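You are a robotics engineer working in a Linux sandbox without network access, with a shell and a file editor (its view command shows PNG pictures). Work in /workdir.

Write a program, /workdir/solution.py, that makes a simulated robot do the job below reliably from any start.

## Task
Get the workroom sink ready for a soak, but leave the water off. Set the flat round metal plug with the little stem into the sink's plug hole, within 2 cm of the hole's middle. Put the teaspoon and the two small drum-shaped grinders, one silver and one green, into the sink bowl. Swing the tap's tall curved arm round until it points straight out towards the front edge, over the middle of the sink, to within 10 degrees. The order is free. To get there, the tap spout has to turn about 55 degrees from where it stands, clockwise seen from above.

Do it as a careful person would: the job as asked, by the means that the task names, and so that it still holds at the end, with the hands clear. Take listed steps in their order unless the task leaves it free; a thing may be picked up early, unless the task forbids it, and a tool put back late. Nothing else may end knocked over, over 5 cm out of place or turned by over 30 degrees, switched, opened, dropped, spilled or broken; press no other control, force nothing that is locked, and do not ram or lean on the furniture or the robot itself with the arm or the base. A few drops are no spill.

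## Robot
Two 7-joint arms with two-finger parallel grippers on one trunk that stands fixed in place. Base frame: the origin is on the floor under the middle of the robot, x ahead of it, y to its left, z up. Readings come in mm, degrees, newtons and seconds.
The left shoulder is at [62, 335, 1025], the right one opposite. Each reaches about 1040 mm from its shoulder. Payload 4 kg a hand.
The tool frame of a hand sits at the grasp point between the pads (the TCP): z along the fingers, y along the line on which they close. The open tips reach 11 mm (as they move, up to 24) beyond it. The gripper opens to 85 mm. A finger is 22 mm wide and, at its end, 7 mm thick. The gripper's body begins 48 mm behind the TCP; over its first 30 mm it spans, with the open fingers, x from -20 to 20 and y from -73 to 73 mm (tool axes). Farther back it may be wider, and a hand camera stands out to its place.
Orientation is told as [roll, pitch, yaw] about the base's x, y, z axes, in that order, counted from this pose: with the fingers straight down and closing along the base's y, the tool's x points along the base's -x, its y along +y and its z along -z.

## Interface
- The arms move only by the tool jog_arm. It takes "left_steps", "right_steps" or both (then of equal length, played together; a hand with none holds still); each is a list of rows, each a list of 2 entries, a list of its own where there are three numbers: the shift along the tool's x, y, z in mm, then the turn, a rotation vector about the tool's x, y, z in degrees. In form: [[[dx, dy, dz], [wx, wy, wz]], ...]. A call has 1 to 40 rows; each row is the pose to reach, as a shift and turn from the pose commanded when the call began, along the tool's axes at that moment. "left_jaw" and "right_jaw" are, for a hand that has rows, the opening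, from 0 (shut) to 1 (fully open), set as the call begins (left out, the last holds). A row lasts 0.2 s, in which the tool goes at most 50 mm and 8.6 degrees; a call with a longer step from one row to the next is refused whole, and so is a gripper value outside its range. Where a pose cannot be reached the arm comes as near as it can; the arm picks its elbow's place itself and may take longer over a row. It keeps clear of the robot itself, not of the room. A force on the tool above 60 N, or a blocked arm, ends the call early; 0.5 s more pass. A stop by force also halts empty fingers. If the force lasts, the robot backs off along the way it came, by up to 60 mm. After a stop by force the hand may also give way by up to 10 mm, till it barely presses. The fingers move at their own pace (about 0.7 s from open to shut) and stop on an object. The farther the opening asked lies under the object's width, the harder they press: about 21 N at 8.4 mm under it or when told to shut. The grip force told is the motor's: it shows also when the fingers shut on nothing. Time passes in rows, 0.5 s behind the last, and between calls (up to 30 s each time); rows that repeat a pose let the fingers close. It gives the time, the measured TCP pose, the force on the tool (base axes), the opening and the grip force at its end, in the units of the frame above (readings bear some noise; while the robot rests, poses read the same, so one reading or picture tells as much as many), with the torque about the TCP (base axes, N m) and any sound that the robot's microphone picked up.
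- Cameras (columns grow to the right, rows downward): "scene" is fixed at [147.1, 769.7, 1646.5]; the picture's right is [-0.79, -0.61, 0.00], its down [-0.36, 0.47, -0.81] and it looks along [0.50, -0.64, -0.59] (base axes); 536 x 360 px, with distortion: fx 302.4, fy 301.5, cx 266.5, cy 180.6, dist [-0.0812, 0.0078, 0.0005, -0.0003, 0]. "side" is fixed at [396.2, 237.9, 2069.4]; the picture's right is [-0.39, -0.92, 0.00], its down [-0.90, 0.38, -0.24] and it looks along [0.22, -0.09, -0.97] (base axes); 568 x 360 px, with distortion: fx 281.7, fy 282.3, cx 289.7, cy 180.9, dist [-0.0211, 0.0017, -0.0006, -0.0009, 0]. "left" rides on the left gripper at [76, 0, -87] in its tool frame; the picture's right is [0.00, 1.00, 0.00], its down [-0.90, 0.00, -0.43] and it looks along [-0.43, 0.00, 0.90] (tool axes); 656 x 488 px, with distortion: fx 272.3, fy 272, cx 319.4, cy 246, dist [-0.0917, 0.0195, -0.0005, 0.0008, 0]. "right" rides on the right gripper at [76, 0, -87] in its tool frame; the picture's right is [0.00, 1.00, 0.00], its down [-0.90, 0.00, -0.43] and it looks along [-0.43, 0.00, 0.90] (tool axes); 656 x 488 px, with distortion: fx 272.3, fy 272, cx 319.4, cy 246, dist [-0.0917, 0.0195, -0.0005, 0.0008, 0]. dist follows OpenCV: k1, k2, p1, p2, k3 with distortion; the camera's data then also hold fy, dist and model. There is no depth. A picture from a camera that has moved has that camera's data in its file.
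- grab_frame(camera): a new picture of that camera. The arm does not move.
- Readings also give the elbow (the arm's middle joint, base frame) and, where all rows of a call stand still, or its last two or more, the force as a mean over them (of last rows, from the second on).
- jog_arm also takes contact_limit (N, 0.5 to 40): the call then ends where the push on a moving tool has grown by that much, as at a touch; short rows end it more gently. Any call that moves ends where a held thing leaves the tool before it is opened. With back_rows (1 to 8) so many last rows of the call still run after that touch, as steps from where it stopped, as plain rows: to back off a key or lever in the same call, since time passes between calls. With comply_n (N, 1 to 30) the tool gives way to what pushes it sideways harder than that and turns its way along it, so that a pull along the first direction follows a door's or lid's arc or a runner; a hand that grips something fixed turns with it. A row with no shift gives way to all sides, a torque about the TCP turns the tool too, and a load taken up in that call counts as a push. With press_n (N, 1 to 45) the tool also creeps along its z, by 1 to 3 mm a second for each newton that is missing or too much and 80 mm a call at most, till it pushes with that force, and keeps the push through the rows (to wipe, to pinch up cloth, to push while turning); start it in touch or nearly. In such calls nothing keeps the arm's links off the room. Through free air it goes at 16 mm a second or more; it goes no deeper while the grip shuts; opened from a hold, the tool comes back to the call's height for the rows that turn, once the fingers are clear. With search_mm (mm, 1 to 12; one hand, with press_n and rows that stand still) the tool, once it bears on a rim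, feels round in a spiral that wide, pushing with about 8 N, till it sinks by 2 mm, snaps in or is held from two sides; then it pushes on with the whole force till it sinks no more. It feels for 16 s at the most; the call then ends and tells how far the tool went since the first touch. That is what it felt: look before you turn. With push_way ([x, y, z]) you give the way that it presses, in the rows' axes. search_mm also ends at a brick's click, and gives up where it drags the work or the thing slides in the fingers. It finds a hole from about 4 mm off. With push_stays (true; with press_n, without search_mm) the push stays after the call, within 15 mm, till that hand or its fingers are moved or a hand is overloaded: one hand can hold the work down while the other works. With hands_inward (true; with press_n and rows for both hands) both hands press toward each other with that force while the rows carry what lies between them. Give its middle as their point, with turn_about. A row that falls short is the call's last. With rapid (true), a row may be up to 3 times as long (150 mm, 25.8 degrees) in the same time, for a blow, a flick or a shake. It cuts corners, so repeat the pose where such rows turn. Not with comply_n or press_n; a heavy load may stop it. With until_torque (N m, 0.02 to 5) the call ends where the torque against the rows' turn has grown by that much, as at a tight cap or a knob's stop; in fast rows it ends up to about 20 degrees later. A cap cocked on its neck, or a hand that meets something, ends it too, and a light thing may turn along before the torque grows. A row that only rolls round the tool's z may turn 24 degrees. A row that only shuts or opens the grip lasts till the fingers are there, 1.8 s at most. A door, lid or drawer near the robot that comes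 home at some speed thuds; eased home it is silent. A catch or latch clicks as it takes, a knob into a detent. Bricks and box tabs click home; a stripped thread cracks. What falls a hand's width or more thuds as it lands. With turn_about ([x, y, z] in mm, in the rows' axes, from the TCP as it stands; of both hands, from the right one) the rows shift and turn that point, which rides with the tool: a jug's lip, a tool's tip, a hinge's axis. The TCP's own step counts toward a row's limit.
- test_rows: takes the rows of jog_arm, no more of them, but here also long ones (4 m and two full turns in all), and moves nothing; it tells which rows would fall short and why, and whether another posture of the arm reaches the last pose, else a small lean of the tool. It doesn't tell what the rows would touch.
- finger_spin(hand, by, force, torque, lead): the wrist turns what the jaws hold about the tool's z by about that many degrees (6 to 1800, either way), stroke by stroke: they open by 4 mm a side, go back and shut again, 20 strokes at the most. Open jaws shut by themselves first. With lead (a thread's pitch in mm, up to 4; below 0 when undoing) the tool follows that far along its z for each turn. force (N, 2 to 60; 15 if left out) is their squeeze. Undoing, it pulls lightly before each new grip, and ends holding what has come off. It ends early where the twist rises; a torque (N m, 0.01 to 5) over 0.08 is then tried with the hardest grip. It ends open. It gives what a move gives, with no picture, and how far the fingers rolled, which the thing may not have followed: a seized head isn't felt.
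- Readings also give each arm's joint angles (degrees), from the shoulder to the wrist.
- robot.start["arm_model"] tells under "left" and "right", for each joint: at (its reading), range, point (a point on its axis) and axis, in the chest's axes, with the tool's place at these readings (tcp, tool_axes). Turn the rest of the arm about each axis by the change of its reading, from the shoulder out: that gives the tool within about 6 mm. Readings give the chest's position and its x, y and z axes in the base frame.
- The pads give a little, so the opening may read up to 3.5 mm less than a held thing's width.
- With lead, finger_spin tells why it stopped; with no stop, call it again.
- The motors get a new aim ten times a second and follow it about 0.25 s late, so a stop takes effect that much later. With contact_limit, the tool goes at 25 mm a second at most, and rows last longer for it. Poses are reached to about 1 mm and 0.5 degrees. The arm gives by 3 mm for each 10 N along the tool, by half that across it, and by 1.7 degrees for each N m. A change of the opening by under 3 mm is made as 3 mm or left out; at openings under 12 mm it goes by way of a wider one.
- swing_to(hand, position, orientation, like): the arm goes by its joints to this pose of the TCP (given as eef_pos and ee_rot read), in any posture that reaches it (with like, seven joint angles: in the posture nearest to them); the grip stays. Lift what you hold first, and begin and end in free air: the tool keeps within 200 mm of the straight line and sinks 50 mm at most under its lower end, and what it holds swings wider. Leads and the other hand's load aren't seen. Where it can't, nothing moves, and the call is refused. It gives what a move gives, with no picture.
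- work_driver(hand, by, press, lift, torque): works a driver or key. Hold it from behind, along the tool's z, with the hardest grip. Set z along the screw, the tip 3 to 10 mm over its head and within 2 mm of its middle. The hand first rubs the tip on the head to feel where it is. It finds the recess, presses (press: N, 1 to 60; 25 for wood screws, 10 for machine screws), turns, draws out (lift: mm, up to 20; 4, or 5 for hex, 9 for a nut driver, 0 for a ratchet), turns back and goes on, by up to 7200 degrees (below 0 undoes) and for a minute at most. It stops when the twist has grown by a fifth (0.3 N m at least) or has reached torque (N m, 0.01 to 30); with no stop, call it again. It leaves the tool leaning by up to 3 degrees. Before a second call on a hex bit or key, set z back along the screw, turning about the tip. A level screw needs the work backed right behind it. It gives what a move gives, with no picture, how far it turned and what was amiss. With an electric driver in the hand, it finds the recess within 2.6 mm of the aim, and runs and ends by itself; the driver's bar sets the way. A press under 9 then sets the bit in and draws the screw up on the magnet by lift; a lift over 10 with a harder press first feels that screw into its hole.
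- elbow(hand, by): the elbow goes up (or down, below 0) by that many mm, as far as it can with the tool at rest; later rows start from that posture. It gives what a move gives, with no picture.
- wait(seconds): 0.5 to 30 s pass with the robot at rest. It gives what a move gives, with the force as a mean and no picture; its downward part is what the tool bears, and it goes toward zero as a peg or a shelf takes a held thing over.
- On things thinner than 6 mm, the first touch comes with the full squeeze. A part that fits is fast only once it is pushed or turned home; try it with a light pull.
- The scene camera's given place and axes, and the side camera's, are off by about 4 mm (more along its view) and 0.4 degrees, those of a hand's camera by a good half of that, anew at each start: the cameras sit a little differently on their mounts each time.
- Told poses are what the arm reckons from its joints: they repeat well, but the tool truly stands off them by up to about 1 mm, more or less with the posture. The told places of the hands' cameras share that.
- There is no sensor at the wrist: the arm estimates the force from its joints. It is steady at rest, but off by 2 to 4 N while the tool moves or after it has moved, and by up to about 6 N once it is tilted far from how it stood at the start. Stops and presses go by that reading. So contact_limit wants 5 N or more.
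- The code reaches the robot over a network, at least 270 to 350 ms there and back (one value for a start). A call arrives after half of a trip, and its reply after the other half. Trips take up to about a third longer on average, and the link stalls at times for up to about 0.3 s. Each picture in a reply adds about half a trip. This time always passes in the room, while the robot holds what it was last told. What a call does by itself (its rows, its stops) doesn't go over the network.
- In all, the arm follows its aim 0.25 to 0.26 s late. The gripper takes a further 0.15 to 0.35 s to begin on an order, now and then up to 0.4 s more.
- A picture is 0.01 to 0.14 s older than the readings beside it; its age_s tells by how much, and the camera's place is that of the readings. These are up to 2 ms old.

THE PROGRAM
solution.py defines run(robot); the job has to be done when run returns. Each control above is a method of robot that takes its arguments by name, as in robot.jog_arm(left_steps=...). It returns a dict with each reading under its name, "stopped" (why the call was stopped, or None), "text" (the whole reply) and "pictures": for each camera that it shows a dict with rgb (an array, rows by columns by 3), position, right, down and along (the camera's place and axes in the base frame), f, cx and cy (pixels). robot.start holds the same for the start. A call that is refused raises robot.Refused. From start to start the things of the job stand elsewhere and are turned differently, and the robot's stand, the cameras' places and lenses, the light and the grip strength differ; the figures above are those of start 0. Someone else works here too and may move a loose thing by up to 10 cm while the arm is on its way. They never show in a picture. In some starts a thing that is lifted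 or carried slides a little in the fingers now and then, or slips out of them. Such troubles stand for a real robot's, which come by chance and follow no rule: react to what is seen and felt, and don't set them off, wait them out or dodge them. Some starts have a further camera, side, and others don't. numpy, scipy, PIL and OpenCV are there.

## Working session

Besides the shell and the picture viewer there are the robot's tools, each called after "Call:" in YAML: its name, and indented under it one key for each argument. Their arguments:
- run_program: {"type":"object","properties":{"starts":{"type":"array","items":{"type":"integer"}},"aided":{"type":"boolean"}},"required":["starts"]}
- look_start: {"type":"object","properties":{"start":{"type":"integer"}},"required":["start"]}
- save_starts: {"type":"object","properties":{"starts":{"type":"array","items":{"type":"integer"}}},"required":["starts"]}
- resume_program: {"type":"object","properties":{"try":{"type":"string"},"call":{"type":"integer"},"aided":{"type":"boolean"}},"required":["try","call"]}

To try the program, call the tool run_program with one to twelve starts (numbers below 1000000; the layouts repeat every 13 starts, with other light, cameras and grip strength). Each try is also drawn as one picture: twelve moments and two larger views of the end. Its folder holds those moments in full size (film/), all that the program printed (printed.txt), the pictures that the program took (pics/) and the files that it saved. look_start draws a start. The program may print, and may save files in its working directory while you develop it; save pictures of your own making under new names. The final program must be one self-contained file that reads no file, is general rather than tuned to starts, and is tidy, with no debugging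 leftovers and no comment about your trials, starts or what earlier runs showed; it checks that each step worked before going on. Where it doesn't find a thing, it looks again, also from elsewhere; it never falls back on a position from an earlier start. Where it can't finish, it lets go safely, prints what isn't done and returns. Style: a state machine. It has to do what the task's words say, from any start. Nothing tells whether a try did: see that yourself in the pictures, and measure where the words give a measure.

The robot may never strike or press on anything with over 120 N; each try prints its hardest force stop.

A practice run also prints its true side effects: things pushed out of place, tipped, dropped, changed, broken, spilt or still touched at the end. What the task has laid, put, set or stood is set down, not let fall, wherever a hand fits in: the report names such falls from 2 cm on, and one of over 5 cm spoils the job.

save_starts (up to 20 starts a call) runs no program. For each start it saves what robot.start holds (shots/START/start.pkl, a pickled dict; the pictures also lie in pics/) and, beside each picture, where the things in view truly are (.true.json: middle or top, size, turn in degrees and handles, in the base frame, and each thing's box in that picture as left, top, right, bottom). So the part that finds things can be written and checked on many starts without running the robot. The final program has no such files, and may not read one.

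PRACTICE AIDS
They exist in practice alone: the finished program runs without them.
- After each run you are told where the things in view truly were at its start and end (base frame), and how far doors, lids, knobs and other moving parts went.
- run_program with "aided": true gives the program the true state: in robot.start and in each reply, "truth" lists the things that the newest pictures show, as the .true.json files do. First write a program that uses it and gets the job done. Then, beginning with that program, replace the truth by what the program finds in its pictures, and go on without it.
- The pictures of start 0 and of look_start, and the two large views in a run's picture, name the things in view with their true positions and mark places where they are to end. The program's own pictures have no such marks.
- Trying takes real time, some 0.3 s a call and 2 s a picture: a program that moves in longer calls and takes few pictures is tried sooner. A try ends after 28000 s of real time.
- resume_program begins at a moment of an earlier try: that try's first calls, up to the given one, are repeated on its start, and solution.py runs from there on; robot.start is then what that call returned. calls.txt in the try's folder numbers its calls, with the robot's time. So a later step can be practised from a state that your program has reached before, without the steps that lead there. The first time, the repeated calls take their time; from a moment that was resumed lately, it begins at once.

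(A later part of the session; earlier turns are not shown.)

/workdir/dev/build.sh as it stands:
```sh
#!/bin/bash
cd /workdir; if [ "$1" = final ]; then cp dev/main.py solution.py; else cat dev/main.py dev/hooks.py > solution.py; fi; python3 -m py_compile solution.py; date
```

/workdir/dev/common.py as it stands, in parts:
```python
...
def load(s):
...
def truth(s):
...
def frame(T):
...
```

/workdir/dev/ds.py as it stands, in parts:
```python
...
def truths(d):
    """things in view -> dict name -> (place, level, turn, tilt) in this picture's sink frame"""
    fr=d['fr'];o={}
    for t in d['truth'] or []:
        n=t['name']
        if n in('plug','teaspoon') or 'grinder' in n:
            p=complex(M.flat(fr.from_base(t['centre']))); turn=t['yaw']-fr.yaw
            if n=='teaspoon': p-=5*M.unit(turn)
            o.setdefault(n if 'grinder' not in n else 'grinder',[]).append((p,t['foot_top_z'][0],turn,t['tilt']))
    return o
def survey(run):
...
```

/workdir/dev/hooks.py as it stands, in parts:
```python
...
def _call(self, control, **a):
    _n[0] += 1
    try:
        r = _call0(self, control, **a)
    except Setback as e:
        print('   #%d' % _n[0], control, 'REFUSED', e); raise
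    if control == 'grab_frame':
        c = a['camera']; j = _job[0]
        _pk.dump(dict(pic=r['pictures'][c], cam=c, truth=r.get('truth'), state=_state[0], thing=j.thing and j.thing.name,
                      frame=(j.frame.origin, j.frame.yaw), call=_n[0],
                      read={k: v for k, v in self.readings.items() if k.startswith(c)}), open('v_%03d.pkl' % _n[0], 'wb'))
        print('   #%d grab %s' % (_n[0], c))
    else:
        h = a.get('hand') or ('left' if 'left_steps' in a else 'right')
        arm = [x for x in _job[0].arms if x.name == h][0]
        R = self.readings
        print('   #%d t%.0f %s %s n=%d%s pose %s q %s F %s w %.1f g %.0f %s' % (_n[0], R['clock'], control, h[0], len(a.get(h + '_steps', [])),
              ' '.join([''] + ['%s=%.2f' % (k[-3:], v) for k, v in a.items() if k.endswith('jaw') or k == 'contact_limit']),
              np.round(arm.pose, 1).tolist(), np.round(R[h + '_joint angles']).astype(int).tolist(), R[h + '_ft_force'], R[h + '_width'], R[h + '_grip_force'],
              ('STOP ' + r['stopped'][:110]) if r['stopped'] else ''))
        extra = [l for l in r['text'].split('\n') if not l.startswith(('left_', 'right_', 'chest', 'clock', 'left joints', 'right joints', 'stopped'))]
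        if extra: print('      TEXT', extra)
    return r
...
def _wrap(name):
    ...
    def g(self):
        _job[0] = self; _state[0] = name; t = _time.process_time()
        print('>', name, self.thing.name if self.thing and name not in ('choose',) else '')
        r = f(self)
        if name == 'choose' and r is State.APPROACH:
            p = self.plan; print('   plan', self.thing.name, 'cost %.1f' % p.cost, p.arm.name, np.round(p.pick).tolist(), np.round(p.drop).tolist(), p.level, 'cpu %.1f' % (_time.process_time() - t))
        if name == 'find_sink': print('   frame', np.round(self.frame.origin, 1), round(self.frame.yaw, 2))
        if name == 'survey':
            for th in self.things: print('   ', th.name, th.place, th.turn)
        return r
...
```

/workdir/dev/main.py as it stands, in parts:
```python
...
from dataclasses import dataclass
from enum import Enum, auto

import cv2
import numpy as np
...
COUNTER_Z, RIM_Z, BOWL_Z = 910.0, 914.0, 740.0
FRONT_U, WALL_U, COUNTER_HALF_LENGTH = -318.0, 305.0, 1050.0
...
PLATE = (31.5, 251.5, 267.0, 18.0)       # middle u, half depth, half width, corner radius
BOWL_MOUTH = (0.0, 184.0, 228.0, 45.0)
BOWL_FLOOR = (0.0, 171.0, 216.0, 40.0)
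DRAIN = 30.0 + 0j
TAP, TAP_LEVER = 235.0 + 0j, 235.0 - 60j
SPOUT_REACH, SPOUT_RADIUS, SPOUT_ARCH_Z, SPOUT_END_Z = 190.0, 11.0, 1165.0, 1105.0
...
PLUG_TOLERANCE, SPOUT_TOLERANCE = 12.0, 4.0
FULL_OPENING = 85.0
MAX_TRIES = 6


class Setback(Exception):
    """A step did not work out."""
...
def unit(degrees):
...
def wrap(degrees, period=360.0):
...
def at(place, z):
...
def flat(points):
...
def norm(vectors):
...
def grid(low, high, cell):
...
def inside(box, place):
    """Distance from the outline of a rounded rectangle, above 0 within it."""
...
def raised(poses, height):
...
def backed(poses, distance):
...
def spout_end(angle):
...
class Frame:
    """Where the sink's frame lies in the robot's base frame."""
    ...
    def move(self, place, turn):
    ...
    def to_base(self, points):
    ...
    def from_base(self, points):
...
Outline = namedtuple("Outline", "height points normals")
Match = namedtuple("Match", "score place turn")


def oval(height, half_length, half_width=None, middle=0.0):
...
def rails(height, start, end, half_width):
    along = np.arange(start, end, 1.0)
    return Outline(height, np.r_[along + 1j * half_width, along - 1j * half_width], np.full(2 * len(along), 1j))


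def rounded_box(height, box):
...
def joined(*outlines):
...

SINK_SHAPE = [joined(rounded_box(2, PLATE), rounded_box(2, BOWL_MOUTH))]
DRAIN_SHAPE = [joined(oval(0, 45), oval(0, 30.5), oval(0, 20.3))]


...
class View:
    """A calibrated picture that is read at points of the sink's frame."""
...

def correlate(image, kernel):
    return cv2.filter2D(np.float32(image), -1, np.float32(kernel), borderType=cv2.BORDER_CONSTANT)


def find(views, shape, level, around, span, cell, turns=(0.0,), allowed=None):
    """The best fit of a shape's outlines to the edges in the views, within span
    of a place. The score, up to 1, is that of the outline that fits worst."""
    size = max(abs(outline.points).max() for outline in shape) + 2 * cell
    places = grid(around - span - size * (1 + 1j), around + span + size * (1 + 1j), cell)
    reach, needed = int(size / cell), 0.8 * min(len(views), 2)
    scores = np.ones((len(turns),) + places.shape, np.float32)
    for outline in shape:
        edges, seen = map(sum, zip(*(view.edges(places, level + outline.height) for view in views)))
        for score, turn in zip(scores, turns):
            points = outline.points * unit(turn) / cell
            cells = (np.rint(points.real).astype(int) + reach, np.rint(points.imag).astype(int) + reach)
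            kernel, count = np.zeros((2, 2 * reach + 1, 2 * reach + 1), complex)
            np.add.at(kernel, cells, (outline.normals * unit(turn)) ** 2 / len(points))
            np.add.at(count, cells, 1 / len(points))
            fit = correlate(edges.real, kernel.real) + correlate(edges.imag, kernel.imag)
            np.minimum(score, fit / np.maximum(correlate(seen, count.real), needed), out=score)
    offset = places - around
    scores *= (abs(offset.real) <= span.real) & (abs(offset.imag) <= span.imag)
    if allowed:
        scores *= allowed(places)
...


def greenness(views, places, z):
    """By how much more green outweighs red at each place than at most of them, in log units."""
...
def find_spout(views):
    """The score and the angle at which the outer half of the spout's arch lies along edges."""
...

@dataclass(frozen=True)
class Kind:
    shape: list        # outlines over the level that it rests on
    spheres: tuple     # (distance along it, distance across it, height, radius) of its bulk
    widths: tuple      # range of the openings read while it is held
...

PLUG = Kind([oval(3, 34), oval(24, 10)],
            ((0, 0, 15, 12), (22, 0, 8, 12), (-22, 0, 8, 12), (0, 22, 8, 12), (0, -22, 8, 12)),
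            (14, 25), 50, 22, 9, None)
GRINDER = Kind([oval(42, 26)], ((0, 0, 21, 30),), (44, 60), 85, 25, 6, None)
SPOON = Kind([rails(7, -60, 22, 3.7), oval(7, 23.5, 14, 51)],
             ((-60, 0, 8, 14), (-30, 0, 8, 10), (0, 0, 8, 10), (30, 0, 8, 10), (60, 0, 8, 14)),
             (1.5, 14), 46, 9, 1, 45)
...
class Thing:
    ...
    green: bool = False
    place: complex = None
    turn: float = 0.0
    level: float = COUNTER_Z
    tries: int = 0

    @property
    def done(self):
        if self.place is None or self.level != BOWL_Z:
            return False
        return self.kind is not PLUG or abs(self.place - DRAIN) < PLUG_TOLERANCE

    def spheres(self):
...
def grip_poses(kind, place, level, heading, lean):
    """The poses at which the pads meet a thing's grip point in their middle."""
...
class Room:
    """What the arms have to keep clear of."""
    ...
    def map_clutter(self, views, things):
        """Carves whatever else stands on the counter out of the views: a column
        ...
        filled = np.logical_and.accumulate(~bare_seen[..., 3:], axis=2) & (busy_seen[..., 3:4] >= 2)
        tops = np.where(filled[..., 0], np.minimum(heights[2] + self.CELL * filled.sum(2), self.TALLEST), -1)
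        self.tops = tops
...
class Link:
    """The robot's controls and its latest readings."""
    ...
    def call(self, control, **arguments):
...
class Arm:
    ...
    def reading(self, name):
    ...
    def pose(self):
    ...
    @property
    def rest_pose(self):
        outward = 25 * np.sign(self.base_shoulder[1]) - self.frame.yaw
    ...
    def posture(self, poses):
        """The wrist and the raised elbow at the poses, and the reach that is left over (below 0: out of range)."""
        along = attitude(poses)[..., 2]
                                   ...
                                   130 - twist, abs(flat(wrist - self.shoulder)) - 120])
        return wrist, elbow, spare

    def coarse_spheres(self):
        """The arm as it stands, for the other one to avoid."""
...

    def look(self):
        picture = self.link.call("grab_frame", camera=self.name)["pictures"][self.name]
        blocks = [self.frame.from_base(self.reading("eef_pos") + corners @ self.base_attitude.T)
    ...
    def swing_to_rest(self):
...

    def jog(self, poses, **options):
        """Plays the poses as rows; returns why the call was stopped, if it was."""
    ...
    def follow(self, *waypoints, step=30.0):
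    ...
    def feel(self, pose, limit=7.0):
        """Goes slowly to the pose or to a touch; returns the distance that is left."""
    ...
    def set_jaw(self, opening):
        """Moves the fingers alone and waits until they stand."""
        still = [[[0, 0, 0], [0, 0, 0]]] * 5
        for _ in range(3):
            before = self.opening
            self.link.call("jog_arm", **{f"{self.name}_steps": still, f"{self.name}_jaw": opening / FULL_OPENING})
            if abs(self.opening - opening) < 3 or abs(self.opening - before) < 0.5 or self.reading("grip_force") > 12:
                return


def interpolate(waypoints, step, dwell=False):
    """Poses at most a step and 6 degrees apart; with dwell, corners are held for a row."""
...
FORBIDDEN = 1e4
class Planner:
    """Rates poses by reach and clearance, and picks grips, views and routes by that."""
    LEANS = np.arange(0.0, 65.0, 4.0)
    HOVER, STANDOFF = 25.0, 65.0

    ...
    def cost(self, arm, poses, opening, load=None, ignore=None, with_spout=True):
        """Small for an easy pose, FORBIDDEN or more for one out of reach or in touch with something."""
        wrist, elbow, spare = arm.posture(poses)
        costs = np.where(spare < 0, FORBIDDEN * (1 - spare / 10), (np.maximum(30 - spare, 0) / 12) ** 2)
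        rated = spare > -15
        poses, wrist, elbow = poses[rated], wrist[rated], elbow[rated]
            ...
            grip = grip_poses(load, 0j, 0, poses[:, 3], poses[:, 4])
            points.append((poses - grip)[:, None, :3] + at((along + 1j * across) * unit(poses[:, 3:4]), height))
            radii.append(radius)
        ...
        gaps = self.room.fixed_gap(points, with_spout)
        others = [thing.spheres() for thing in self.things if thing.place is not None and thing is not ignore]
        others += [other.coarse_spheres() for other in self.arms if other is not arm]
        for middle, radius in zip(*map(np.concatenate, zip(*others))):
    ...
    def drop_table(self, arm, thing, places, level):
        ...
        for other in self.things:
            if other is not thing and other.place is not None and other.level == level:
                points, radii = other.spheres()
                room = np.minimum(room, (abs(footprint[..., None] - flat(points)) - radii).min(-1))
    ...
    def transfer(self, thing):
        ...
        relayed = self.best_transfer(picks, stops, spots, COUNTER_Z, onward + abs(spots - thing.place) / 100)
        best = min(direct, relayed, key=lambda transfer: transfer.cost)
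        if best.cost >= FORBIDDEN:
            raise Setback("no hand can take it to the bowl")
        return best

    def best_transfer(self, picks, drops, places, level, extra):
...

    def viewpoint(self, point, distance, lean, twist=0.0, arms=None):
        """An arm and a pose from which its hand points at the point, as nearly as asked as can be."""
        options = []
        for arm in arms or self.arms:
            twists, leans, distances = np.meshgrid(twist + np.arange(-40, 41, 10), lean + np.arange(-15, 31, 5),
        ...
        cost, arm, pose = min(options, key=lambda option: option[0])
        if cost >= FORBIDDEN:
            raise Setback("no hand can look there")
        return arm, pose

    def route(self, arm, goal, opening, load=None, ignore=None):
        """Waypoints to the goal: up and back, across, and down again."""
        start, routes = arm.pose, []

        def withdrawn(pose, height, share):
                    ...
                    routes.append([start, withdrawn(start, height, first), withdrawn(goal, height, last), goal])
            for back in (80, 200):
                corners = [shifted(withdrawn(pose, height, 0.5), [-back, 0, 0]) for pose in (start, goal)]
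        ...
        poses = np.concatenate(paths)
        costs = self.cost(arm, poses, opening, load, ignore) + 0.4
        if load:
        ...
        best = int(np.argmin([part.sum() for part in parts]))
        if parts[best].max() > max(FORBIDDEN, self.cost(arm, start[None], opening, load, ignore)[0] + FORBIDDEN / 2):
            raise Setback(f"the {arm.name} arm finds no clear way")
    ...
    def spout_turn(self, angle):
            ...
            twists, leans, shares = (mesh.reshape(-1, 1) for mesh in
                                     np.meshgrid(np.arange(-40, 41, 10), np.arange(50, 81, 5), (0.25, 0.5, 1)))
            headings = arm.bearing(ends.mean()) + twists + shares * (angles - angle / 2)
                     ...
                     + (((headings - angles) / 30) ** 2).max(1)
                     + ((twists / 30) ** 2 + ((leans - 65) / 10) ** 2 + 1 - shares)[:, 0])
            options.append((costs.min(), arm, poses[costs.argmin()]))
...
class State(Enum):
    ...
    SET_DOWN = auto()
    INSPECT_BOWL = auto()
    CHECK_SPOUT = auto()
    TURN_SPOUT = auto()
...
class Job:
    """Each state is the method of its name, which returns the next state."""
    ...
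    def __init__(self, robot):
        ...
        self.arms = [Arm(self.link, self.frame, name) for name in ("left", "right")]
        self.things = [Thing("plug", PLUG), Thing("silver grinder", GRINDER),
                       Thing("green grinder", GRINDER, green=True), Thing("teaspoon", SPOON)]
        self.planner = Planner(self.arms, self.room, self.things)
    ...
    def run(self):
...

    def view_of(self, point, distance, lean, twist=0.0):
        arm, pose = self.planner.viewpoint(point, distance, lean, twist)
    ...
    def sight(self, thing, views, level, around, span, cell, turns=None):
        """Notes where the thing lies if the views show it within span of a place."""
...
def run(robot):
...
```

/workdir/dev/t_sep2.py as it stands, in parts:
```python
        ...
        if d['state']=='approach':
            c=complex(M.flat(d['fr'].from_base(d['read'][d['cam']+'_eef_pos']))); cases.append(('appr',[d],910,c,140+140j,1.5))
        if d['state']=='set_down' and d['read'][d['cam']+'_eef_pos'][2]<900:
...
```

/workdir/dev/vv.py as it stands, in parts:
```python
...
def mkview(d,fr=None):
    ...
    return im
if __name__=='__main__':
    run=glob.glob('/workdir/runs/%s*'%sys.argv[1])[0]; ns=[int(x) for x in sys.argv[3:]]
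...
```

```bash
cd /workdir/dev; cp main.py main_v1.py; python3 - <<'E'
s=open('main.py').read()
def rep(a,b,n=1):
    global s
    assert s.count(a)==n,(a,s.count(a))
    s=s.replace(a,b)
# ---- vision
rep('''Match = namedtuple("Match", "score place turn")
''','''Shape = namedtuple("Shape", "outlines halo", defaults=[None])
Match = namedtuple("Match", "score place turn")
''')
rep('''    return Outline(height, np.r_[along + 1j * half_width, along - 1j * half_width], np.full(2 * len(along), 1j))
''','''    return Outline(height, np.r_[along + 1j * half_width, along - 1j * half_width], np.repeat([1j, -1j], len(along)))
''')
rep('''SINK_SHAPE = [joined(rounded_box(2, PLATE), rounded_box(2, BOWL_MOUTH))]
DRAIN_SHAPE = [joined(oval(0, 45), oval(0, 30.5), oval(0, 20.3))]
''','''def halo(outline):
    """Points in a band round the outline, where a thing that lies by itself shows few edges."""
    band = (outline.points + outline.normals * np.arange(8, 21, 2)[:, None]).ravel()
    return band[abs(band[:, None] - outline.points).min(1) > 7.5]


SINK_SHAPE = Shape([joined(rounded_box(2, PLATE), rounded_box(2, BOWL_MOUTH))])
DRAIN_SHAPE = Shape([joined(oval(0, 45), oval(0, 30.5), oval(0, 20.3))])
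''')
a=s.index('def correlate('); b=s.index('    offset = places - around')
s=s[:a]+'''def mean_at(image, offsets, weights):
    """For each cell of the image, the mean real part of weights times image at the offsets from it."""
    reach = int(abs(offsets).max()) + 1
    kernel = np.zeros((2 * reach + 1, 2 * reach + 1), complex)
    np.add.at(kernel, (np.rint(offsets.real).astype(int) + reach, np.rint(offsets.imag).astype(int) + reach), weights)
    return sum(cv2.filter2D(np.float32(part), -1, np.float32(factor / len(offsets)), borderType=cv2.BORDER_CONSTANT)
               for part, factor in ((image.real, kernel.real), (image.imag, -kernel.imag)) if factor.any())


def find(views, shape, level, around, span, cell, turns=(0.0,), allowed=None):
    """The best fit of a shape to the edges in the views, within span of a place. The score,
    up to 1, is that of the outline that fits worst, less a share of the edges in the halo."""
    size = max(abs(outline.points).max() for outline in shape.outlines) + 20 + 2 * cell
    places = grid(around - span - size * (1 + 1j), around + span + size * (1 + 1j), cell)
    fields = []
    for outline in shape.outlines:
        edges, seen = map(sum, zip(*(view.edges(places, level + outline.height) for view in views)))
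        fields.append(edges / np.maximum(seen, min(len(views), 2)))
    scores = np.empty((len(turns),) + places.shape, np.float32)
    for score, turn in zip(scores, unit(np.asarray(turns))):
        score[:] = np.min([mean_at(field, outline.points * turn / cell, (outline.normals * turn).conj() ** 2)
                           for field, outline in zip(fields, shape.outlines)], axis=0)
        if shape.halo is not None:
            score -= 0.6 * mean_at(abs(fields[0]), shape.halo * turn / cell, 1)
'''+s[b:]
rep('''    shape: list        # outlines over the level that it rests on
''','''    shape: Shape       # its outlines over the level that it rests on
''')
rep('''PLUG = Kind([oval(3, 34), oval(24, 10)],''','''PLUG_DISC, PLUG_KNOB, GRINDER_TOP = oval(3, 34), oval(24, 10), oval(42, 26)
SPOON_HANDLE, SPOON_BOWL = rails(7, -60, 22, 3.7), oval(7, 23.5, 14, 51)

PLUG = Kind(Shape([PLUG_DISC, PLUG_KNOB], halo(PLUG_DISC)),''')
rep('Kind([oval(42, 26)], ','Kind(Shape([GRINDER_TOP], halo(GRINDER_TOP)), ')
rep('Kind([rails(7, -60, 22, 3.7), oval(7, 23.5, 14, 51)],','Kind(Shape([SPOON_HANDLE, SPOON_BOWL], halo(joined(SPOON_HANDLE, SPOON_BOWL))),')
rep('''        tops = np.where(filled[..., 0], np.minimum''','''        blobs, _ = ndimage.label(filled[..., 0])
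        large = (blobs > 0) & (np.bincount(blobs.ravel())[blobs] > 5)
        tops = np.where(large, np.minimum''')
# ---- arm
rep('''        """The wrist and the raised elbow at the poses, and the reach that is left over (below 0: out of range)."""''',
    '''        """At the poses, with the elbow raised: the places of wrist and elbow, the
        wrist's bend, and the reach that is left over (below 0: out of range)."""''')
rep("        return wrist, elbow, spare\n","        return wrist, elbow, bend, spare\n")
rep('''    def jog(self, poses, **options):''','''    def raise_elbow(self):
        sag = self.posture(self.pose)[1][2] - self.reading("elbow")[2]
        if sag > 25:
            self.link.call("elbow", hand=self.name, by=float(sag))

    def jog(self, poses, **options):''')
rep('''        wrist, elbow, spare = arm.posture(poses)
        costs = np.where(spare < 0, FORBIDDEN * (1 - spare / 10), (np.maximum(30 - spare, 0) / 12) ** 2)
''','''        wrist, elbow, bend, spare = arm.posture(poses)
        costs = np.where(spare < 0, FORBIDDEN * (1 - spare / 10), (np.maximum(30 - spare, 0) / 12) ** 2)
        costs += (np.maximum(28 - bend, 0) / 6) ** 2
''')
rep("HOVER, STANDOFF = 25.0, 65.0","HOVER, STANDOFF, SLIDE = 40.0, 65.0, 15.0")
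rep("at((along + 1j * across) * unit(poses[:, 3:4]), height))","at((along + 1j * across) * unit(poses[:, 3:4]), height - self.SLIDE))")
rep("for back in (80, 200):","for back in (-160, -80, 80, 200):")
rep("np.arange(50, 81, 5), (0.25, 0.5, 1)","np.arange(40, 71, 5), (0.25, 0.5, 1)")
rep("((leans - 65) / 10) ** 2 + 1 - shares","((leans - 55) / 10) ** 2 + 1 - shares")
open('main.py','w').write(s)
E
cat > fake.py <<'E'
"""Kinematic stand-in for the robot, to test the planner and the state machine offline."""
import sys,io,contextlib,glob
from ds import *
from common import load,truth,frame
class Refused(Exception): pass
_clutter=[None]
def clutter():
    if _clutter[0] is None:
        L=survey('/workdir/runs/007_start3'); views=[mkview(d) for d in L]; room=M.Room(); ths=[]
        for d in L:
            for k,v in truths(d).items():
                for x in v: ths.append(M.Thing(k,{'plug':M.PLUG,'grinder':M.GRINDER,'teaspoon':M.SPOON}[k],place=x[0],turn=x[2]))
        _map(room,views,ths); _clutter[0]=room.clutter
    return _clutter[0]
_map=M.Room.map_clutter
class Fake:
    Refused=Refused
    def __init__(s,n,moves=None):
        s.start=load(n); s.T=truth(n); s.b,s.a=frame(s.T); s.r={k:v for k,v in s.start.items() if k.startswith(('left_','right_'))}
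        s.fr=M.Frame(); s.fr.move(complex(*s.b),np.degrees(s.a)); s.spout=55.; s.held=None; s.calls=0; s.minbend=99; s.rows=0
        s.things={}
        for name,k in (('plug','plug'),('silver grinder','silver'),('green grinder','green'),('teaspoon','spoon')):
            t=s.T[k]['yaw']-s.fr.yaw; p=complex(M.flat(s.fr.from_base(s.T[k]['centre'])))
            s.things[name]=[p+(moves or {}).get(name,(0,0))[0],t+(moves or {}).get(name,(0,0))[1],910.]
    def reply(s): s.calls+=1; return dict(s.r,stopped=None,text='')
    def setpose(s,h,p,R):
        s.r[h+'_eef_pos']=np.array(p); s.r[h+'_ee_rot']=M.Rotation.from_matrix(R@M.Arm.DOWN).as_euler('xyz',degrees=True)
        arm=[a for a in s.job.arms if a.name==h][0]; s.job.link.readings={**s.job.link.readings,**s.r}
        P=arm.posture(arm.pose); s.r[h+'_elbow']=s.job.frame.to_base(P[1]); s.minbend=min(s.minbend,P[2])
    def swing_to(s,hand,position,orientation,like):
        s.setpose(hand,position,M.Rotation.from_euler('xyz',orientation,degrees=True).as_matrix()@M.Arm.DOWN); s.r[hand+'_joint angles']=like; return s.reply()
    def elbow(s,**k): return s.reply()
    def grab_frame(s,camera): return dict(s.reply(),pictures={camera:s.start['pictures'][camera]})
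    def jog_arm(s,contact_limit=None,**k):
        h='left' if 'left_steps' in k else 'right'; rows=np.array(k[h+'_steps'],float); assert len(rows)<=40,len(rows)
        s.rows+=len(rows)
        d=np.diff(np.r_[np.zeros((1,2,3)),rows],axis=0); assert M.norm(d[:,0]).max()<=50
        Rs=M.Rotation.from_rotvec(np.r_[np.zeros((1,3)),rows[:,1]],degrees=True); assert np.degrees((Rs[:-1].inv()*Rs[1:]).magnitude()).max()<=8.6
        R=M.Rotation.from_euler('xyz',s.r[h+'_ee_rot'],degrees=True).as_matrix()@M.Arm.DOWN; p0=np.array(s.r[h+'_eef_pos'])
        for row,Q in zip(rows,Rs[1:]): s.setpose(h,p0+R@row[0],R@Q.as_matrix())
        tcp=s.fr.from_base(s.r[h+'_eef_pos']); arm=[a for a in s.job.arms if a.name==h][0]
        if h+'_jaw' in k:
            w=k[h+'_jaw']*85; s.r[h+'_grip_force']=0
            if w==0:
                if tcp[2]>1080: s.held='spout'; w=22.4
                else:
                    s.held=min(s.things,key=lambda n:abs(s.things[n][0]-M.flat(tcp))); s.off=s.things[s.held][0]-M.flat(tcp)
                    w={'plug':20,'teaspoon':7}.get(s.held,53.5)
                s.r[h+'_grip_force']=21
            elif s.held=='spout': s.spout=np.angle(M.TAP-M.flat(tcp)-3,deg=True); s.held=None
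            elif s.held: s.things[s.held]=[s.job.plan.spot,arm.pose[3],910. if tcp[2]>880 else 740.]; s.held=None
            s.r[h+'_width']=w
        return s.reply()
def simulate(n,moves=None,verbose=False):
    C=clutter(); r=Fake(n,moves); j=M.Job(r); r.job=j; log=[]
    def find(views,shape,level,around,span,cell,turns=(0.,),allowed=None):
        if shape is M.SINK_SHAPE: return M.Match(0.9,complex(M.flat(j.frame.from_base(np.r_[r.b,0]))),r.fr.yaw-j.frame.yaw)
        if shape is M.DRAIN_SHAPE: return M.Match(0.9,M.DRAIN,0)
        p,t,l=r.things[cur[0].name]
        ok=l==level and shape is {'plug':M.PLUG,'teaspoon':M.SPOON}.get(cur[0].name,M.GRINDER).shape and abs((p-around).real)<=span.real and abs((p-around).imag)<=span.imag
        return M.Match(0.8*ok,p,t)
    cur=[None]; sight=j.sight
    def sg(thing,*a,**k): cur[0]=thing; return sight(thing,*a,**k)
    j.sight=sg; M.find=find; M.find_spout=lambda v:(0.5,r.spout)
    def mc(self,views,things): self.clutter=C; log.append('views %d'%len(views))
    M.Room.map_clutter=mc
    tr=j.planner.transfer
    def transfer(th,*a,**k):
        p=tr(th,*a,**k); log.append('%s %.0f %s %s->%s'%(th.name,p.cost,p.arm.name[0],p.pick.round().astype(int).tolist(),p.drop.round().astype(int).tolist())); return p
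    j.planner.transfer=transfer
    st=j.planner.spout_turn
    def spout_turn(a):
        arm,ps=st(a); log.append('spout %s %s %s bend %.0f'%(arm.name[0],ps[0].round().tolist(),ps[-1].round().tolist(),arm.posture(ps)[2].min())); return arm,ps
    j.planner.spout_turn=spout_turn
    out=io.StringIO()
    with contextlib.redirect_stdout(out): j.run()
    return out.getvalue().strip(),log,r
if __name__=='__main__':
    for n in map(int,sys.argv[1:]) if sys.argv[1:] else range(13):
        out,log,r=simulate(n); print(n,'calls',r.calls,'rows',r.rows,'minbend %.0f'%r.minbend,out[:300]); print('    '+'\n    '.join(log[:12]),flush=True)
E
sed -n '/^class Job/,$p' main.py | head -5
```

```text
class Job:
    """Each state is the method of its name, which returns the next state."""

    SEEN = 0.45
```

```bash
cd /workdir/dev; python3 - <<'E'
s=open('main.py').read()
def rep(a,b,n=1):
    global s
    assert s.count(a)==n,(a,s.count(a))
    s=s.replace(a,b)
rep('''MAX_TRIES = 6
''','''MAX_TRIES, MAX_SETBACKS = 8, 25
SEEN_SINK, SEEN_THING, SEEN_SPOUT = 0.42, 0.3, 0.27
''')
rep('''    level: float = COUNTER_Z
    tries: int = 0

    @property
    def done(self):
        if self.place is None or self.level != BOWL_Z:
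            return False
        return self.kind is not PLUG or abs(self.place - DRAIN) < PLUG_TOLERANCE
''','''    level: float = COUNTER_Z
    located: bool = False
    tries: int = 0

    @property
    def done(self):
        in_bowl = self.located and self.level == BOWL_Z
        return in_bowl and (self.kind is not PLUG or abs(self.place - DRAIN) < PLUG_TOLERANCE)
''')
rep("    place: complex = None\n","    place: complex = 0j\n")
a=s.index('    def coarse_spheres(self):'); b=s.index('    def look(self):')
s=s[:a]+'''    def rest_spheres(self):
        """The arm at rest, for the other one to avoid."""
        tcp, (wrist, elbow, *_) = self.rest_pose[:3], self.posture(self.rest_pose)
        points = [tcp + (wrist - tcp) * share for share in (0.25, 0.6, 1)] + [(wrist + elbow) / 2, elbow]
        return np.array(points), np.array([115, 100, 90, 90, 90])

'''+s[b:]
rep("other.coarse_spheres()","other.rest_spheres()")
rep("if thing.place is not None and thing is not ignore]","if thing.located and thing is not ignore]")
rep("if other is not thing and other.place is not None and other.level == level:\n                points","if other is not thing and other.located and other.level == level:\n                points")
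rep('''        best = min(direct, relayed, key=lambda transfer: transfer.cost)
        if best.cost >= FORBIDDEN:
            raise Setback("no hand can take it to the bowl")
        return best
''','''        return min(direct, relayed, key=lambda transfer: transfer.cost)
''')
rep('''        """An arm and a pose from which its hand points at the point, as nearly as asked as can be."""
        options = []
        for arm in arms or self.arms:''','''        """An arm and a pose from which its hand points at the point, as nearly as asked as can be."""
        options = []
        for arm in self.arms:''')
rep("twist=0.0, arms=None):","twist=0.0):")
rep('''        if cost >= FORBIDDEN:
            raise Setback("no hand can look there")
        return arm, pose
''','''        return (arm, pose) if cost < FORBIDDEN else None
''')
rep('''    def rest_pose(self):''','''    def twisted(self):
        joints = self.reading("joint angles")
        return joints[5] < 0 or abs(joints[6]) > 120

    @property
    def rest_pose(self):''')
rep("    INSPECT_BOWL = auto()\n","    CHECK_PLUG = auto()\n")
a=s.index('class Job:')
s=s[:a]+'''class Job:
    """Each state is the method of its name, which returns the next state."""

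    def __init__(self, robot):
        self.link, self.frame, self.room = Link(robot), Frame(), Room()
        self.arms = [Arm(self.link, self.frame, name) for name in ("left", "right")]
        self.plug = Thing("plug", PLUG)
        self.things = [self.plug, Thing("silver grinder", GRINDER), Thing("green grinder", GRINDER, green=True),
                       Thing("teaspoon", SPOON)]
        self.planner = Planner(self.arms, self.room, self.things)
        self.arm = self.thing = self.plan = None
        self.holding = self.sink_found = self.surveyed = self.plug_checked = self.spout_done = False
        self.setbacks = self.spout_tries = 0

    def run(self):
        state = State.FIND_SINK
        while state is not State.END:
            try:
                state = getattr(self, state.name.lower())()
            except Setback as setback:
                print(f"{state.name.lower().replace('_', ' ')}: {setback}")
                self.setbacks += 1
                state = State.RECOVER if self.setbacks < MAX_SETBACKS else State.FINISH

    # Moves and looks that the states share.

    def go(self, arm, pose, carried=None):
        """Takes one hand to a pose, with the other arm at rest."""
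        for other in self.arms:
            if other is not arm:
                self.park(other)
        self.arm = arm
        arm.raise_elbow()
        arm.follow(*self.planner.route(arm, pose, carried), step=22.0 if carried else 35.0)
        arm.raise_elbow()

    def park(self, arm):
        if not arm.resting:
            arm.follow(*self.planner.route(arm, arm.rest_pose), step=35.0)
            if arm.twisted:
                arm.swing_to_rest()
            arm.resting = True

    def views_of(self, *wishes):
        """Pictures from those of the wished viewpoints that a hand can get near."""
        views = []
        for wish in wishes:
            viewpoint = self.planner.viewpoint(*wish)
            if viewpoint:
                self.go(*viewpoint)
                views.append(self.arm.look())
        return views

    def locate(self, thing, views, span, levels=None, cell=1.5):
        """Looks for the thing within span of where it was last; tells whether it is there."""
        def allowed(level, places):
            if level == BOWL_Z:
                fits = inside(BOWL_FLOOR, places) > 0
            else:
                fits = (inside(BOWL_MOUTH, places) < 10) & (places.real > FRONT_U) & (places.real < WALL_U)
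            for other in self.things:
                if other is not thing and other.located and other.level == level:
                    fits &= abs(places - other.place) > (20 if SPOON in (thing.kind, other.kind) else 45)
            if thing.kind is GRINDER:
                fits &= (cv2.blur(greenness(views, places, level + GRINDER_TOP.height), (7, 7)) > 0.08) == thing.green
            return fits

        turns = np.arange(-12, 372, 4.0) if thing.kind.max_skew else [0.0]
        best, thing.located = SEEN_THING, False
        for level in (levels or [thing.level]) if views else ():
            match = find(views, thing.kind.shape, level, thing.place, span, cell, turns, partial(allowed, level))
            if match.score > best:
                best, found, thing.located = match.score, (match.place, match.turn, level), True
        if thing.located:
            thing.place, thing.turn, thing.level = found
        return thing.located

    @property
    def in_hand(self):
        low, high = self.thing.kind.widths
        return self.holding and low <= self.arm.opening <= high

    def check_hold(self):
        if not self.in_hand:
            raise Setback(f"the {self.thing.name} is not in the hand")

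    def lower(self, pose):
        """Lowers the hand towards the pose until two touches in a row agree."""
        left = np.inf
        for _ in range(5):
            before, left = left, self.arm.feel(pose)
            if left < 10 or before - left < 3:
                return

    def let_go(self):
        """Opens the hand, after setting down what it still holds, and draws it back."""
        arm = self.arm
        if self.holding:
            if self.in_hand:
                while arm.pose[2] > BOWL_Z and not arm.feel(raised(arm.pose, -60)) and self.in_hand:
                    pass
            self.holding, self.thing.located, self.thing.place = False, False, flat(arm.pose)
        self.withdraw()

    def withdraw(self):
        arm = self.arm
        arm.set_jaw(min(arm.opening + 24, FULL_OPENING))
        arm.follow(backed(arm.pose, Planner.STANDOFF), step=15.0)
        arm.set_jaw(FULL_OPENING)

    # States.

    def find_sink(self):
        """Finds the sink roughly in all cameras, then exactly with a hand's camera from above."""
        self.frame.origin, self.frame.yaw = 0j, 0.0
        views = []
        for arm in self.arms:
            if not arm.resting:
                arm.swing_to_rest()
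            if self.setbacks:
                arm.follow(arm.rest_pose + [0, 0, 0, 25 * (self.setbacks % 3 - 1), 25])
            views.append(arm.look())
            if not arm.resting:
                arm.swing_to_rest()
        views += [View(self.link.call("grab_frame", camera=name)["pictures"][name], self.frame)
                  for name in self.link.robot.start["pictures"] if name not in ("left", "right")]
        rough = max((find([view], SINK_SHAPE, COUNTER_Z, 700 + 0j, 500 + 1000j, 8, np.arange(-80, 81, 2.0))
                     for view in views), key=lambda match: match.score)
        if rough.score < SEEN_SINK:
            raise Setback("the sink is not in sight")
        self.frame.move(rough.place, rough.turn)
        views = self.views_of((at(-40 + 0j, COUNTER_Z - 40), 370 - 30 * (self.setbacks % 3), 25))
        if not views:
            raise Setback("the sink is out of reach")
        for shape, level, place, span, cell, turns in ((SINK_SHAPE, COUNTER_Z, 0j, 45, 2.5, np.arange(-4, 4.1, 0.5)),
                                                       (DRAIN_SHAPE, BOWL_Z, DRAIN, 15, 1.25, [0.0])):
            match = find(views, shape, level, place, span * (1 + 1j), cell, turns)
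            if match.score < SEEN_SINK:
                self.park(self.arm)
                raise Setback("the sink's rim and plug hole are not where they seemed to be")
            self.frame.move(match.place - place, match.turn)
        self.sink_found = True
        return State.SURVEY

    def survey(self):
        """Looks over the counter on both sides of the sink, for the things and for what stands in the way."""
        first = 1 if self.arm.name == "left" else -1
        views = self.views_of(*((at(complex(u, side * v), COUNTER_Z), 330, 28) for side in (first, -first)
                                for u, v in ((-190, 370), (50, 370), (50, 530), (-190, 530))))
        for thing in self.things:
            self.locate(thing, views, 320 + 740j, cell=2.0)
        self.room.map_clutter(views, [thing for thing in self.things if thing.located])
        self.surveyed = True
        return State.CHOOSE

    def choose(self):
        waiting = [thing for thing in self.things if not thing.done and thing.tries < MAX_TRIES]
        if not waiting:
            return State.CHECK_PLUG if self.plug.done and not self.plug_checked else State.CHECK_SPOUT
        self.thing = thing = min(waiting, key=lambda thing: thing.tries // 4)
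        if not thing.located:
            return State.SEARCH
        thing.tries += 1
        self.plug_checked = False
        self.plan = self.planner.transfer(thing)
        if self.plan.cost >= FORBIDDEN:
            print(f"no hand can take the {thing.name} from where it seems to be")
            thing.tries += 2
            return State.SEARCH
        return State.APPROACH

    def search(self):
        """Looks for the thing from two sides, first where it was last, then ever farther off."""
        thing, last = self.thing, self.thing.place
        spots = [complex(u, v) for v in (0, 400, -400, 700, -700) for u in (-150, 80)]
        for spot in [last] + sorted(spots, key=lambda spot: abs(spot - last)):
            aim = at(spot, COUNTER_Z if inside(BOWL_MOUTH, spot) < 0 else BOWL_Z + 40)
            views = self.views_of(*((aim + [0, side * 30, 0], 240, 22, -side * 20) for side in (1, -1)))
            thing.place = spot
            if self.locate(thing, views, 200 + 200j, (COUNTER_Z, BOWL_Z), 2.0):
                return State.CHOOSE
        thing.tries = MAX_TRIES
        return State.CHOOSE

    def approach(self):
        """Brings the open hand close and looks whether the thing still lies as it did."""
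        thing, place, turn = self.thing, self.thing.place, self.thing.turn
        self.go(self.plan.arm, backed(self.plan.pick, Planner.STANDOFF))
        found = self.locate(thing, [self.arm.look()], 120 + 120j)
        unmoved = abs(thing.place - place) < 12 and not (thing.kind.max_skew and abs(wrap(thing.turn - turn)) > 10)
        return State.GRASP if found and unmoved else State.CHOOSE

    def grasp(self):
        thing, arm, kind = self.thing, self.arm, self.thing.kind
        pose = grip_poses(kind, thing.place, thing.level, *self.plan.pick[3:])
        self.plan = self.plan._replace(pick=pose)
        arm.set_jaw(kind.opening)
        arm.follow(backed(pose, 45))
        if arm.feel(raised(pose, 5) if kind is SPOON else pose) > 6:
            raise Setback("the fingers met something on their way")
        if kind is SPOON:
            arm.feel(raised(pose, -7))
            arm.follow(raised(arm.pose, 3))
        self.holding = True
        arm.set_jaw(0)
        self.check_hold()
        arm.follow(raised(arm.pose, Planner.HOVER), step=12.0)
        self.check_hold()
        return State.CARRY

    def carry(self):
        self.go(self.arm, raised(self.plan.drop, Planner.HOVER), self.thing)
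        self.check_hold()
        return State.SET_DOWN

    def set_down(self):
        """Lowers the thing until it is borne, lets go, and looks whether it stays."""
        thing, plan = self.thing, self.plan
        self.lower(raised(plan.drop, -6))
        self.check_hold()
        self.holding, thing.located, thing.place, thing.level = False, False, plan.spot, plan.level
        self.withdraw()
        self.locate(thing, [self.arm.look()], 35 + 35j)
        return State.CHOOSE

    def check_plug(self):
        """Makes sure that the plug has not been pushed away since it was set down."""
        self.plug_checked = True
        self.locate(self.plug, self.views_of((at(DRAIN, BOWL_Z + 20), 170, 20)), 40 + 40j)
        return State.CHOOSE

    def check_spout(self):
        if self.spout_tries == MAX_TRIES:
            return State.FINISH
        aim, distance = at(spout_end(self.room.spout), SPOUT_ARCH_Z - 15), 200 + 25 * (self.spout_tries % 3)
        self.spout_tries += 1
        views = self.views_of((aim, distance, 52, -20), (aim, distance, 52, 20))
        score, angle = find_spout(views) if views else (0, 0)
        if score < SEEN_SPOUT:
            return State.CHECK_SPOUT
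        self.room.spout, self.spout_done = angle, abs(angle) <= SPOUT_TOLERANCE
        return State.FINISH if self.spout_done else State.TURN_SPOUT

    def turn_spout(self):
        """Pinches the spout's end and leads it round the tap."""
        arm, poses = self.planner.spout_turn(self.room.spout)
        self.go(arm, backed(poses[0], Planner.STANDOFF))
        if arm.feel(poses[0]) > 5:
            raise Setback("the fingers met something on their way")
        arm.set_jaw(0)
        if abs(arm.opening - 2 * SPOUT_RADIUS) > 5:
            raise Setback("the spout is not between the fingers")
        stopped = arm.jog(poses[1:], contact_limit=30)
        self.room.spout = np.angle(TAP - flat(arm.pose), deg=True)
        if stopped:
            raise Setback(stopped)
        arm.set_jaw(FULL_OPENING)
        self.withdraw()
        return State.CHECK_SPOUT

    def recover(self):
        """Puts back what the hand still holds, or lets go and draws back, and takes the job up again."""
        if not self.sink_found:
            return State.FIND_SINK
        if self.holding and self.in_hand and self.plan.drop is not self.plan.pick:
            self.plan = self.plan._replace(drop=self.plan.pick, spot=self.thing.place, level=self.thing.level)
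            return State.CARRY
        self.let_go()
        if self.arm.twisted:
            self.park(self.arm)
        return State.CHOOSE if self.surveyed else State.SURVEY

    def finish(self):
        try:
            if self.holding:
                self.let_go()
            if self.sink_found:
                self.park(self.arm)
        except Setback as setback:
            print(f"the {self.arm.name} arm stays where it is: {setback}")
        undone = [f"the {thing.name} is not seen in its place" for thing in self.things if not thing.done]
        undone += ["the spout is not seen to point to the front"] * (not self.spout_done)
        print("Not done: " + "; ".join(undone) if undone else "The sink is ready for a soak.")
        return State.END


def run(robot):
    Job(robot).run()
'''
rep("from enum import Enum, auto\n","from enum import Enum, auto\nfrom functools import partial\n")
rep('''    def route(self, arm, goal, opening, load=None, ignore=None):
        """Waypoints to the goal: up and back, across, and down again."""
        start, routes = arm.pose, []
''','''    def route(self, arm, goal, carried=None):
        """Waypoints to the goal: up and back, across, and down again."""
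        start, routes, load = arm.pose, [], carried and carried.kind
''')
rep("costs = self.cost(arm, poses, opening, load, ignore) + 0.4","costs = self.cost(arm, poses, arm.opening, load, carried) + 0.4")
rep("self.cost(arm, start[None], opening, load, ignore)[0]","self.cost(arm, start[None], arm.opening, load, carried)[0]")
rep('''        for _ in range(3):
            before = self.opening
            self.link.call("jog_arm", **{f"{self.name}_steps": still, f"{self.name}_jaw": opening / FULL_OPENING})
            if abs(self.opening - opening) < 3 or abs(self.opening - before) < 0.5 or self.reading("grip_force") > 12:
                return
''','''        for _ in range(3):
            before = self.opening
            if opening and abs(before - opening) < 3:
                return
            self.link.call("jog_arm", **{f"{self.name}_steps": still, f"{self.name}_jaw": opening / FULL_OPENING})
            if abs(self.opening - before) < 0.5 or self.reading("grip_force") > 12:
                return
''')
rep("@dataclass(frozen=True)\nclass Kind:","@dataclass(eq=False)\nclass Kind:")
rep("@dataclass\nclass Thing:","@dataclass(eq=False)\nclass Thing:")
open('main.py','w').write(s)

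s=open('fake.py').read()
s=s.replace("sight=j.sight","sight=j.locate").replace("j.sight=sg","j.locate=sg")
open('fake.py','w').write(s)
s=open('hooks.py').read()
s=s.replace("print('   ', th.name, th.place, th.turn)","print('   ', th.name, th.located, np.round(th.place), round(th.turn))")
s=s.replace("""' '.join([''] + ['%s=%.2f' % (k[-3:], v)""","""' sag %.0f' % (arm.posture(arm.pose)[1][2] - R[h + '_elbow'][2]) + ' '.join([''] + ['%s=%.2f' % (k[-3:], v)""")
open('hooks.py','w').write(s)
E
time python3 fake.py
```

```text
0 calls 96 rows 581 minbend 28 The sink is ready for a soak.
    views 8
    plug 9 l [-204, 376, 945, -20, 32]->[22, 3, 775, -22, 32]
    silver grinder 4 l [-266, 511, 939, 20, 20]->[-56, 100, 769, -18, 20]
    green grinder 6 r [64, -353, 939, -1, 36]->[-8, -124, 769, -24, 36]
    teaspoon 19 r [-149, -447, 938, -9, 28]->[-81, -57, 768, 82, 28]
    spout r [123.0, -156.0, 1129.0, 14.0, 60.0] [42.0, 0.0, 1129.0, -0.0, 60.0] bend 28
1 calls 95 rows 576 minbend 19 The sink is ready for a soak.
    views 8
    plug 12 l [34, 486, 944, 17, 44]->[22, 5, 774, -35, 44]
    silver grinder 4 l [-292, 592, 939, 22, 20]->[-56, 101, 769, -21, 20]
    green grinder 4 r [-195, -308, 939, -3, 16]->[-56, -100, 769, 14, 16]
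    teaspoon 16 r [-94, -443, 938, -29, 28]->[64, -104, 768, 32, 28]
    spout r [123.0, -157.0, 1129.0, 27.0, 55.0] [42.0, 0.0, 1129.0, -1.0, 55.0] bend 28
2 calls 95 rows 579 minbend 27 The sink is ready for a soak.
    views 8
    plug 9 l [37, 510, 945, 36, 12]->[27, 0, 775, -9, 12]
    silver grinder 4 l [0, 314, 939, 22, 16]->[44, -124, 769, -40, 16]
    green grinder 5 l [37, -416, 939, -42, 20]->[44, 124, 769, 43, 20]
    teaspoon 17 l [-88, -336, 937, -99, 12]->[-57, -97, 767, -62, 12]
    spout l [124.0, -157.0, 1130.0, 31.0, 45.0] [42.0, 1.0, 1130.0, -24.0, 45.0] bend 28
3 calls 95 rows 558 minbend 23 The sink is ready for a soak.
    views 8
    plug 13 l [143, 330, 943, -5, 48]->[24, 7, 773, -47, 48]
    silver grinder 4 l [-133, 398, 939, -1, 16]->[-56, 100, 769, -23, 16]
    green grinder 4 r [11, -406, 939, -11, 24]->[-57, -101, 769, 33, 24]
    teaspoon 18 r [-96, -339, 938, 59, 32]->[64, -104, 768, 31, 32]
    spout r [123.0, -157.0, 1129.0, 16.0, 55.0] [42.0, 1.0, 1129.0, -12.0, 55.0] bend 31
4 calls 95 rows 583 minbend 25 The sink is ready for a soak.
    views 8
    plug 9 l [20, 529, 945, 15, 32]->[22, 3, 775, -21, 32]
    silver grinder 4 l [-239, 473, 939, 16, 16]->[-56, 100, 769, -17, 16]
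    green grinder 4 r [-25, -491, 939, -27, 20]->[-56, -101, 769, 21, 20]
    teaspoon 15 r [-242, -480, 938, -26, 24]->[64, -104, 768, 38, 24]
    spout r [124.0, -158.0, 1129.0, 42.0, 55.0] [42.0, -1.0, 1129.0, 15.0, 55.0] bend 25
5 calls 111 rows 742 minbend 18 The sink is ready for a soak.
    views 8
    plug 44 l [213, 371, 942, 9, 56]->[54, 353, 942, 50, 56]
    plug 9 l [52, 359, 945, 10, 32]->[22, 4, 775, -26, 32]
    silver grinder 4 l [-239, 315, 939, 11, 16]->[-56, -100, 769, -25, 16]
    green grinder 6 r [93, -327, 939, 8, 36]->[-57, 72, 769, 57, 36]
    teaspoon 163 r [114, -455, 937, 30, 40]->[62, -103, 767, 23, 40]
    spout r [123.0, -157.0, 1129.0, 31.0, 60.0] [42.0, -1.0, 1129.0, 17.0, 60.0] bend 26
6 calls 98 rows 592 minbend 23 The sink is ready for a soak.
    views 8
    plug 9 l [-277, 294, 946, -11, 24]->[24, 2, 776, -21, 24]
    silver grinder 6 l [-137, 476, 939, 51, 32]->[-7, -124, 769, -30, 32]
    green grinder 5 r [-96, -458, 939, -7, 12]->[-81, -50, 769, 25, 12]
    teaspoon 18 r [-286, -496, 938, 66, 28]->[-59, 69, 768, 52, 28]
    spout r [123.0, -158.0, 1129.0, 33.0, 60.0] [42.0, -0.0, 1129.0, 5.0, 60.0] bend 23
7 calls 95 rows 583 minbend 28 The sink is ready for a soak.
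    views 8
    plug 15 r [6, 521, 943, 59, 48]->[24, -7, 773, 52, 48]
    silver grinder 4 r [-268, 400, 939, 67, 16]->[-6, 124, 769, 33, 16]
    green grinder 4 r [95, -425, 939, 13, 20]->[94, 124, 769, 29, 20]
    teaspoon 17 r [-235, -399, 938, 41, 16]->[65, -103, 768, 32, 16]
    spout r [124.0, -157.0, 1130.0, 31.0, 45.0] [42.0, 1.0, 1130.0, -24.0, 45.0] bend 29
8 calls 94 rows 556 minbend 26 The sink is ready for a soak.
    views 8
    plug 9 l [-55, 467, 945, 52, 16]->[26, 1, 775, -16, 16]
    silver grinder 4 l [-235, 426, 939, 32, 16]->[-56, -124, 769, -30, 16]
    green grinder 5 l [29, -306, 939, -38, 28]->[68, -123, 769, -45, 28]
    teaspoon 16 l [-128, -342, 938, -13, 16]->[40, 101, 768, -8, 16]
    spout l [123.0, -156.0, 1130.0, 6.0, 50.0] [43.0, 2.0, 1130.0, -49.0, 50.0] bend 26
9 calls 98 rows 668 minbend 11 The sink is ready for a soak.
    views 8
    plug 9 l [-51, 453, 946, 32, 28]->[23, 3, 776, -22, 28]
    silver grinder 4 l [-269, 309, 939, 0, 16]->[-56, 100, 769, -17, 16]
    green grinder 4 r [-123, -543, 939, 0, 24]->[-57, -101, 769, 38, 24]
    teaspoon 28 r [-267, -470, 936, -62, 44]->[61, -127, 766, 14, 44]
    spout r [123.0, -157.0, 1128.0, 23.0, 70.0] [41.0, -1.0, 1128.0, 10.0, 70.0] bend 11
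10 calls 96 rows 565 minbend 29 The sink is ready for a soak.
    views 8
    plug 11 l [150, 305, 945, -2, 40]->[24, 8, 775, -54, 40]
    silver grinder 4 l [-187, 320, 939, -2, 16]->[-56, 100, 769, -19, 16]
    green grinder 6 r [116, -364, 939, -2, 40]->[92, -100, 769, -5, 40]
    teaspoon 15 r [-247, -383, 938, -1, 16]->[-60, -100, 768, -2, 16]
    spout r [123.0, -157.0, 1129.0, 24.0, 55.0] [42.0, -1.0, 1129.0, 10.0, 55.0] bend 30
11 calls 95 rows 588 minbend 23 The sink is ready for a soak.
    views 8
    plug 24 l [150, 395, 943, -3, 52]->[24, 7, 773, -48, 52]
    silver grinder 4 r [-185, 324, 939, 46, 20]->[-56, 99, 769, 25, 20]
    green grinder 4 r [-88, -352, 939, -13, 16]->[-56, -100, 769, 10, 16]
    teaspoon 16 r [-218, -542, 938, -94, 20]->[64, -103, 768, 28, 20]
    spout r [123.0, -157.0, 1130.0, 27.0, 50.0] [42.0, 1.0, 1130.0, -28.0, 50.0] bend 33
12 calls 101 rows 691 minbend 24 The sink is ready for a soak.
    views 8
    plug 11 l [111, 308, 945, 14, 40]->[22, 6, 775, -38, 40]
    silver grinder 4 l [-251, 433, 939, 35, 16]->[-56, -100, 769, -17, 16]
    green grinder 15 r [67, -525, 939, -62, 44]->[92, -101, 769, 11, 44]
    teaspoon 17 l [-109, -422, 938, -20, 32]->[38, 122, 768, 22, 32]
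    spout r [123.0, -158.0, 1129.0, 39.0, 60.0] [42.0, -1.0, 1129.0, 25.0, 60.0] bend 24
real	0m47.917s
user	0m47.778s
sys	0m0.280s
```

```bash
cd /workdir; dev/build.sh
```

```text
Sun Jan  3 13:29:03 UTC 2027
```

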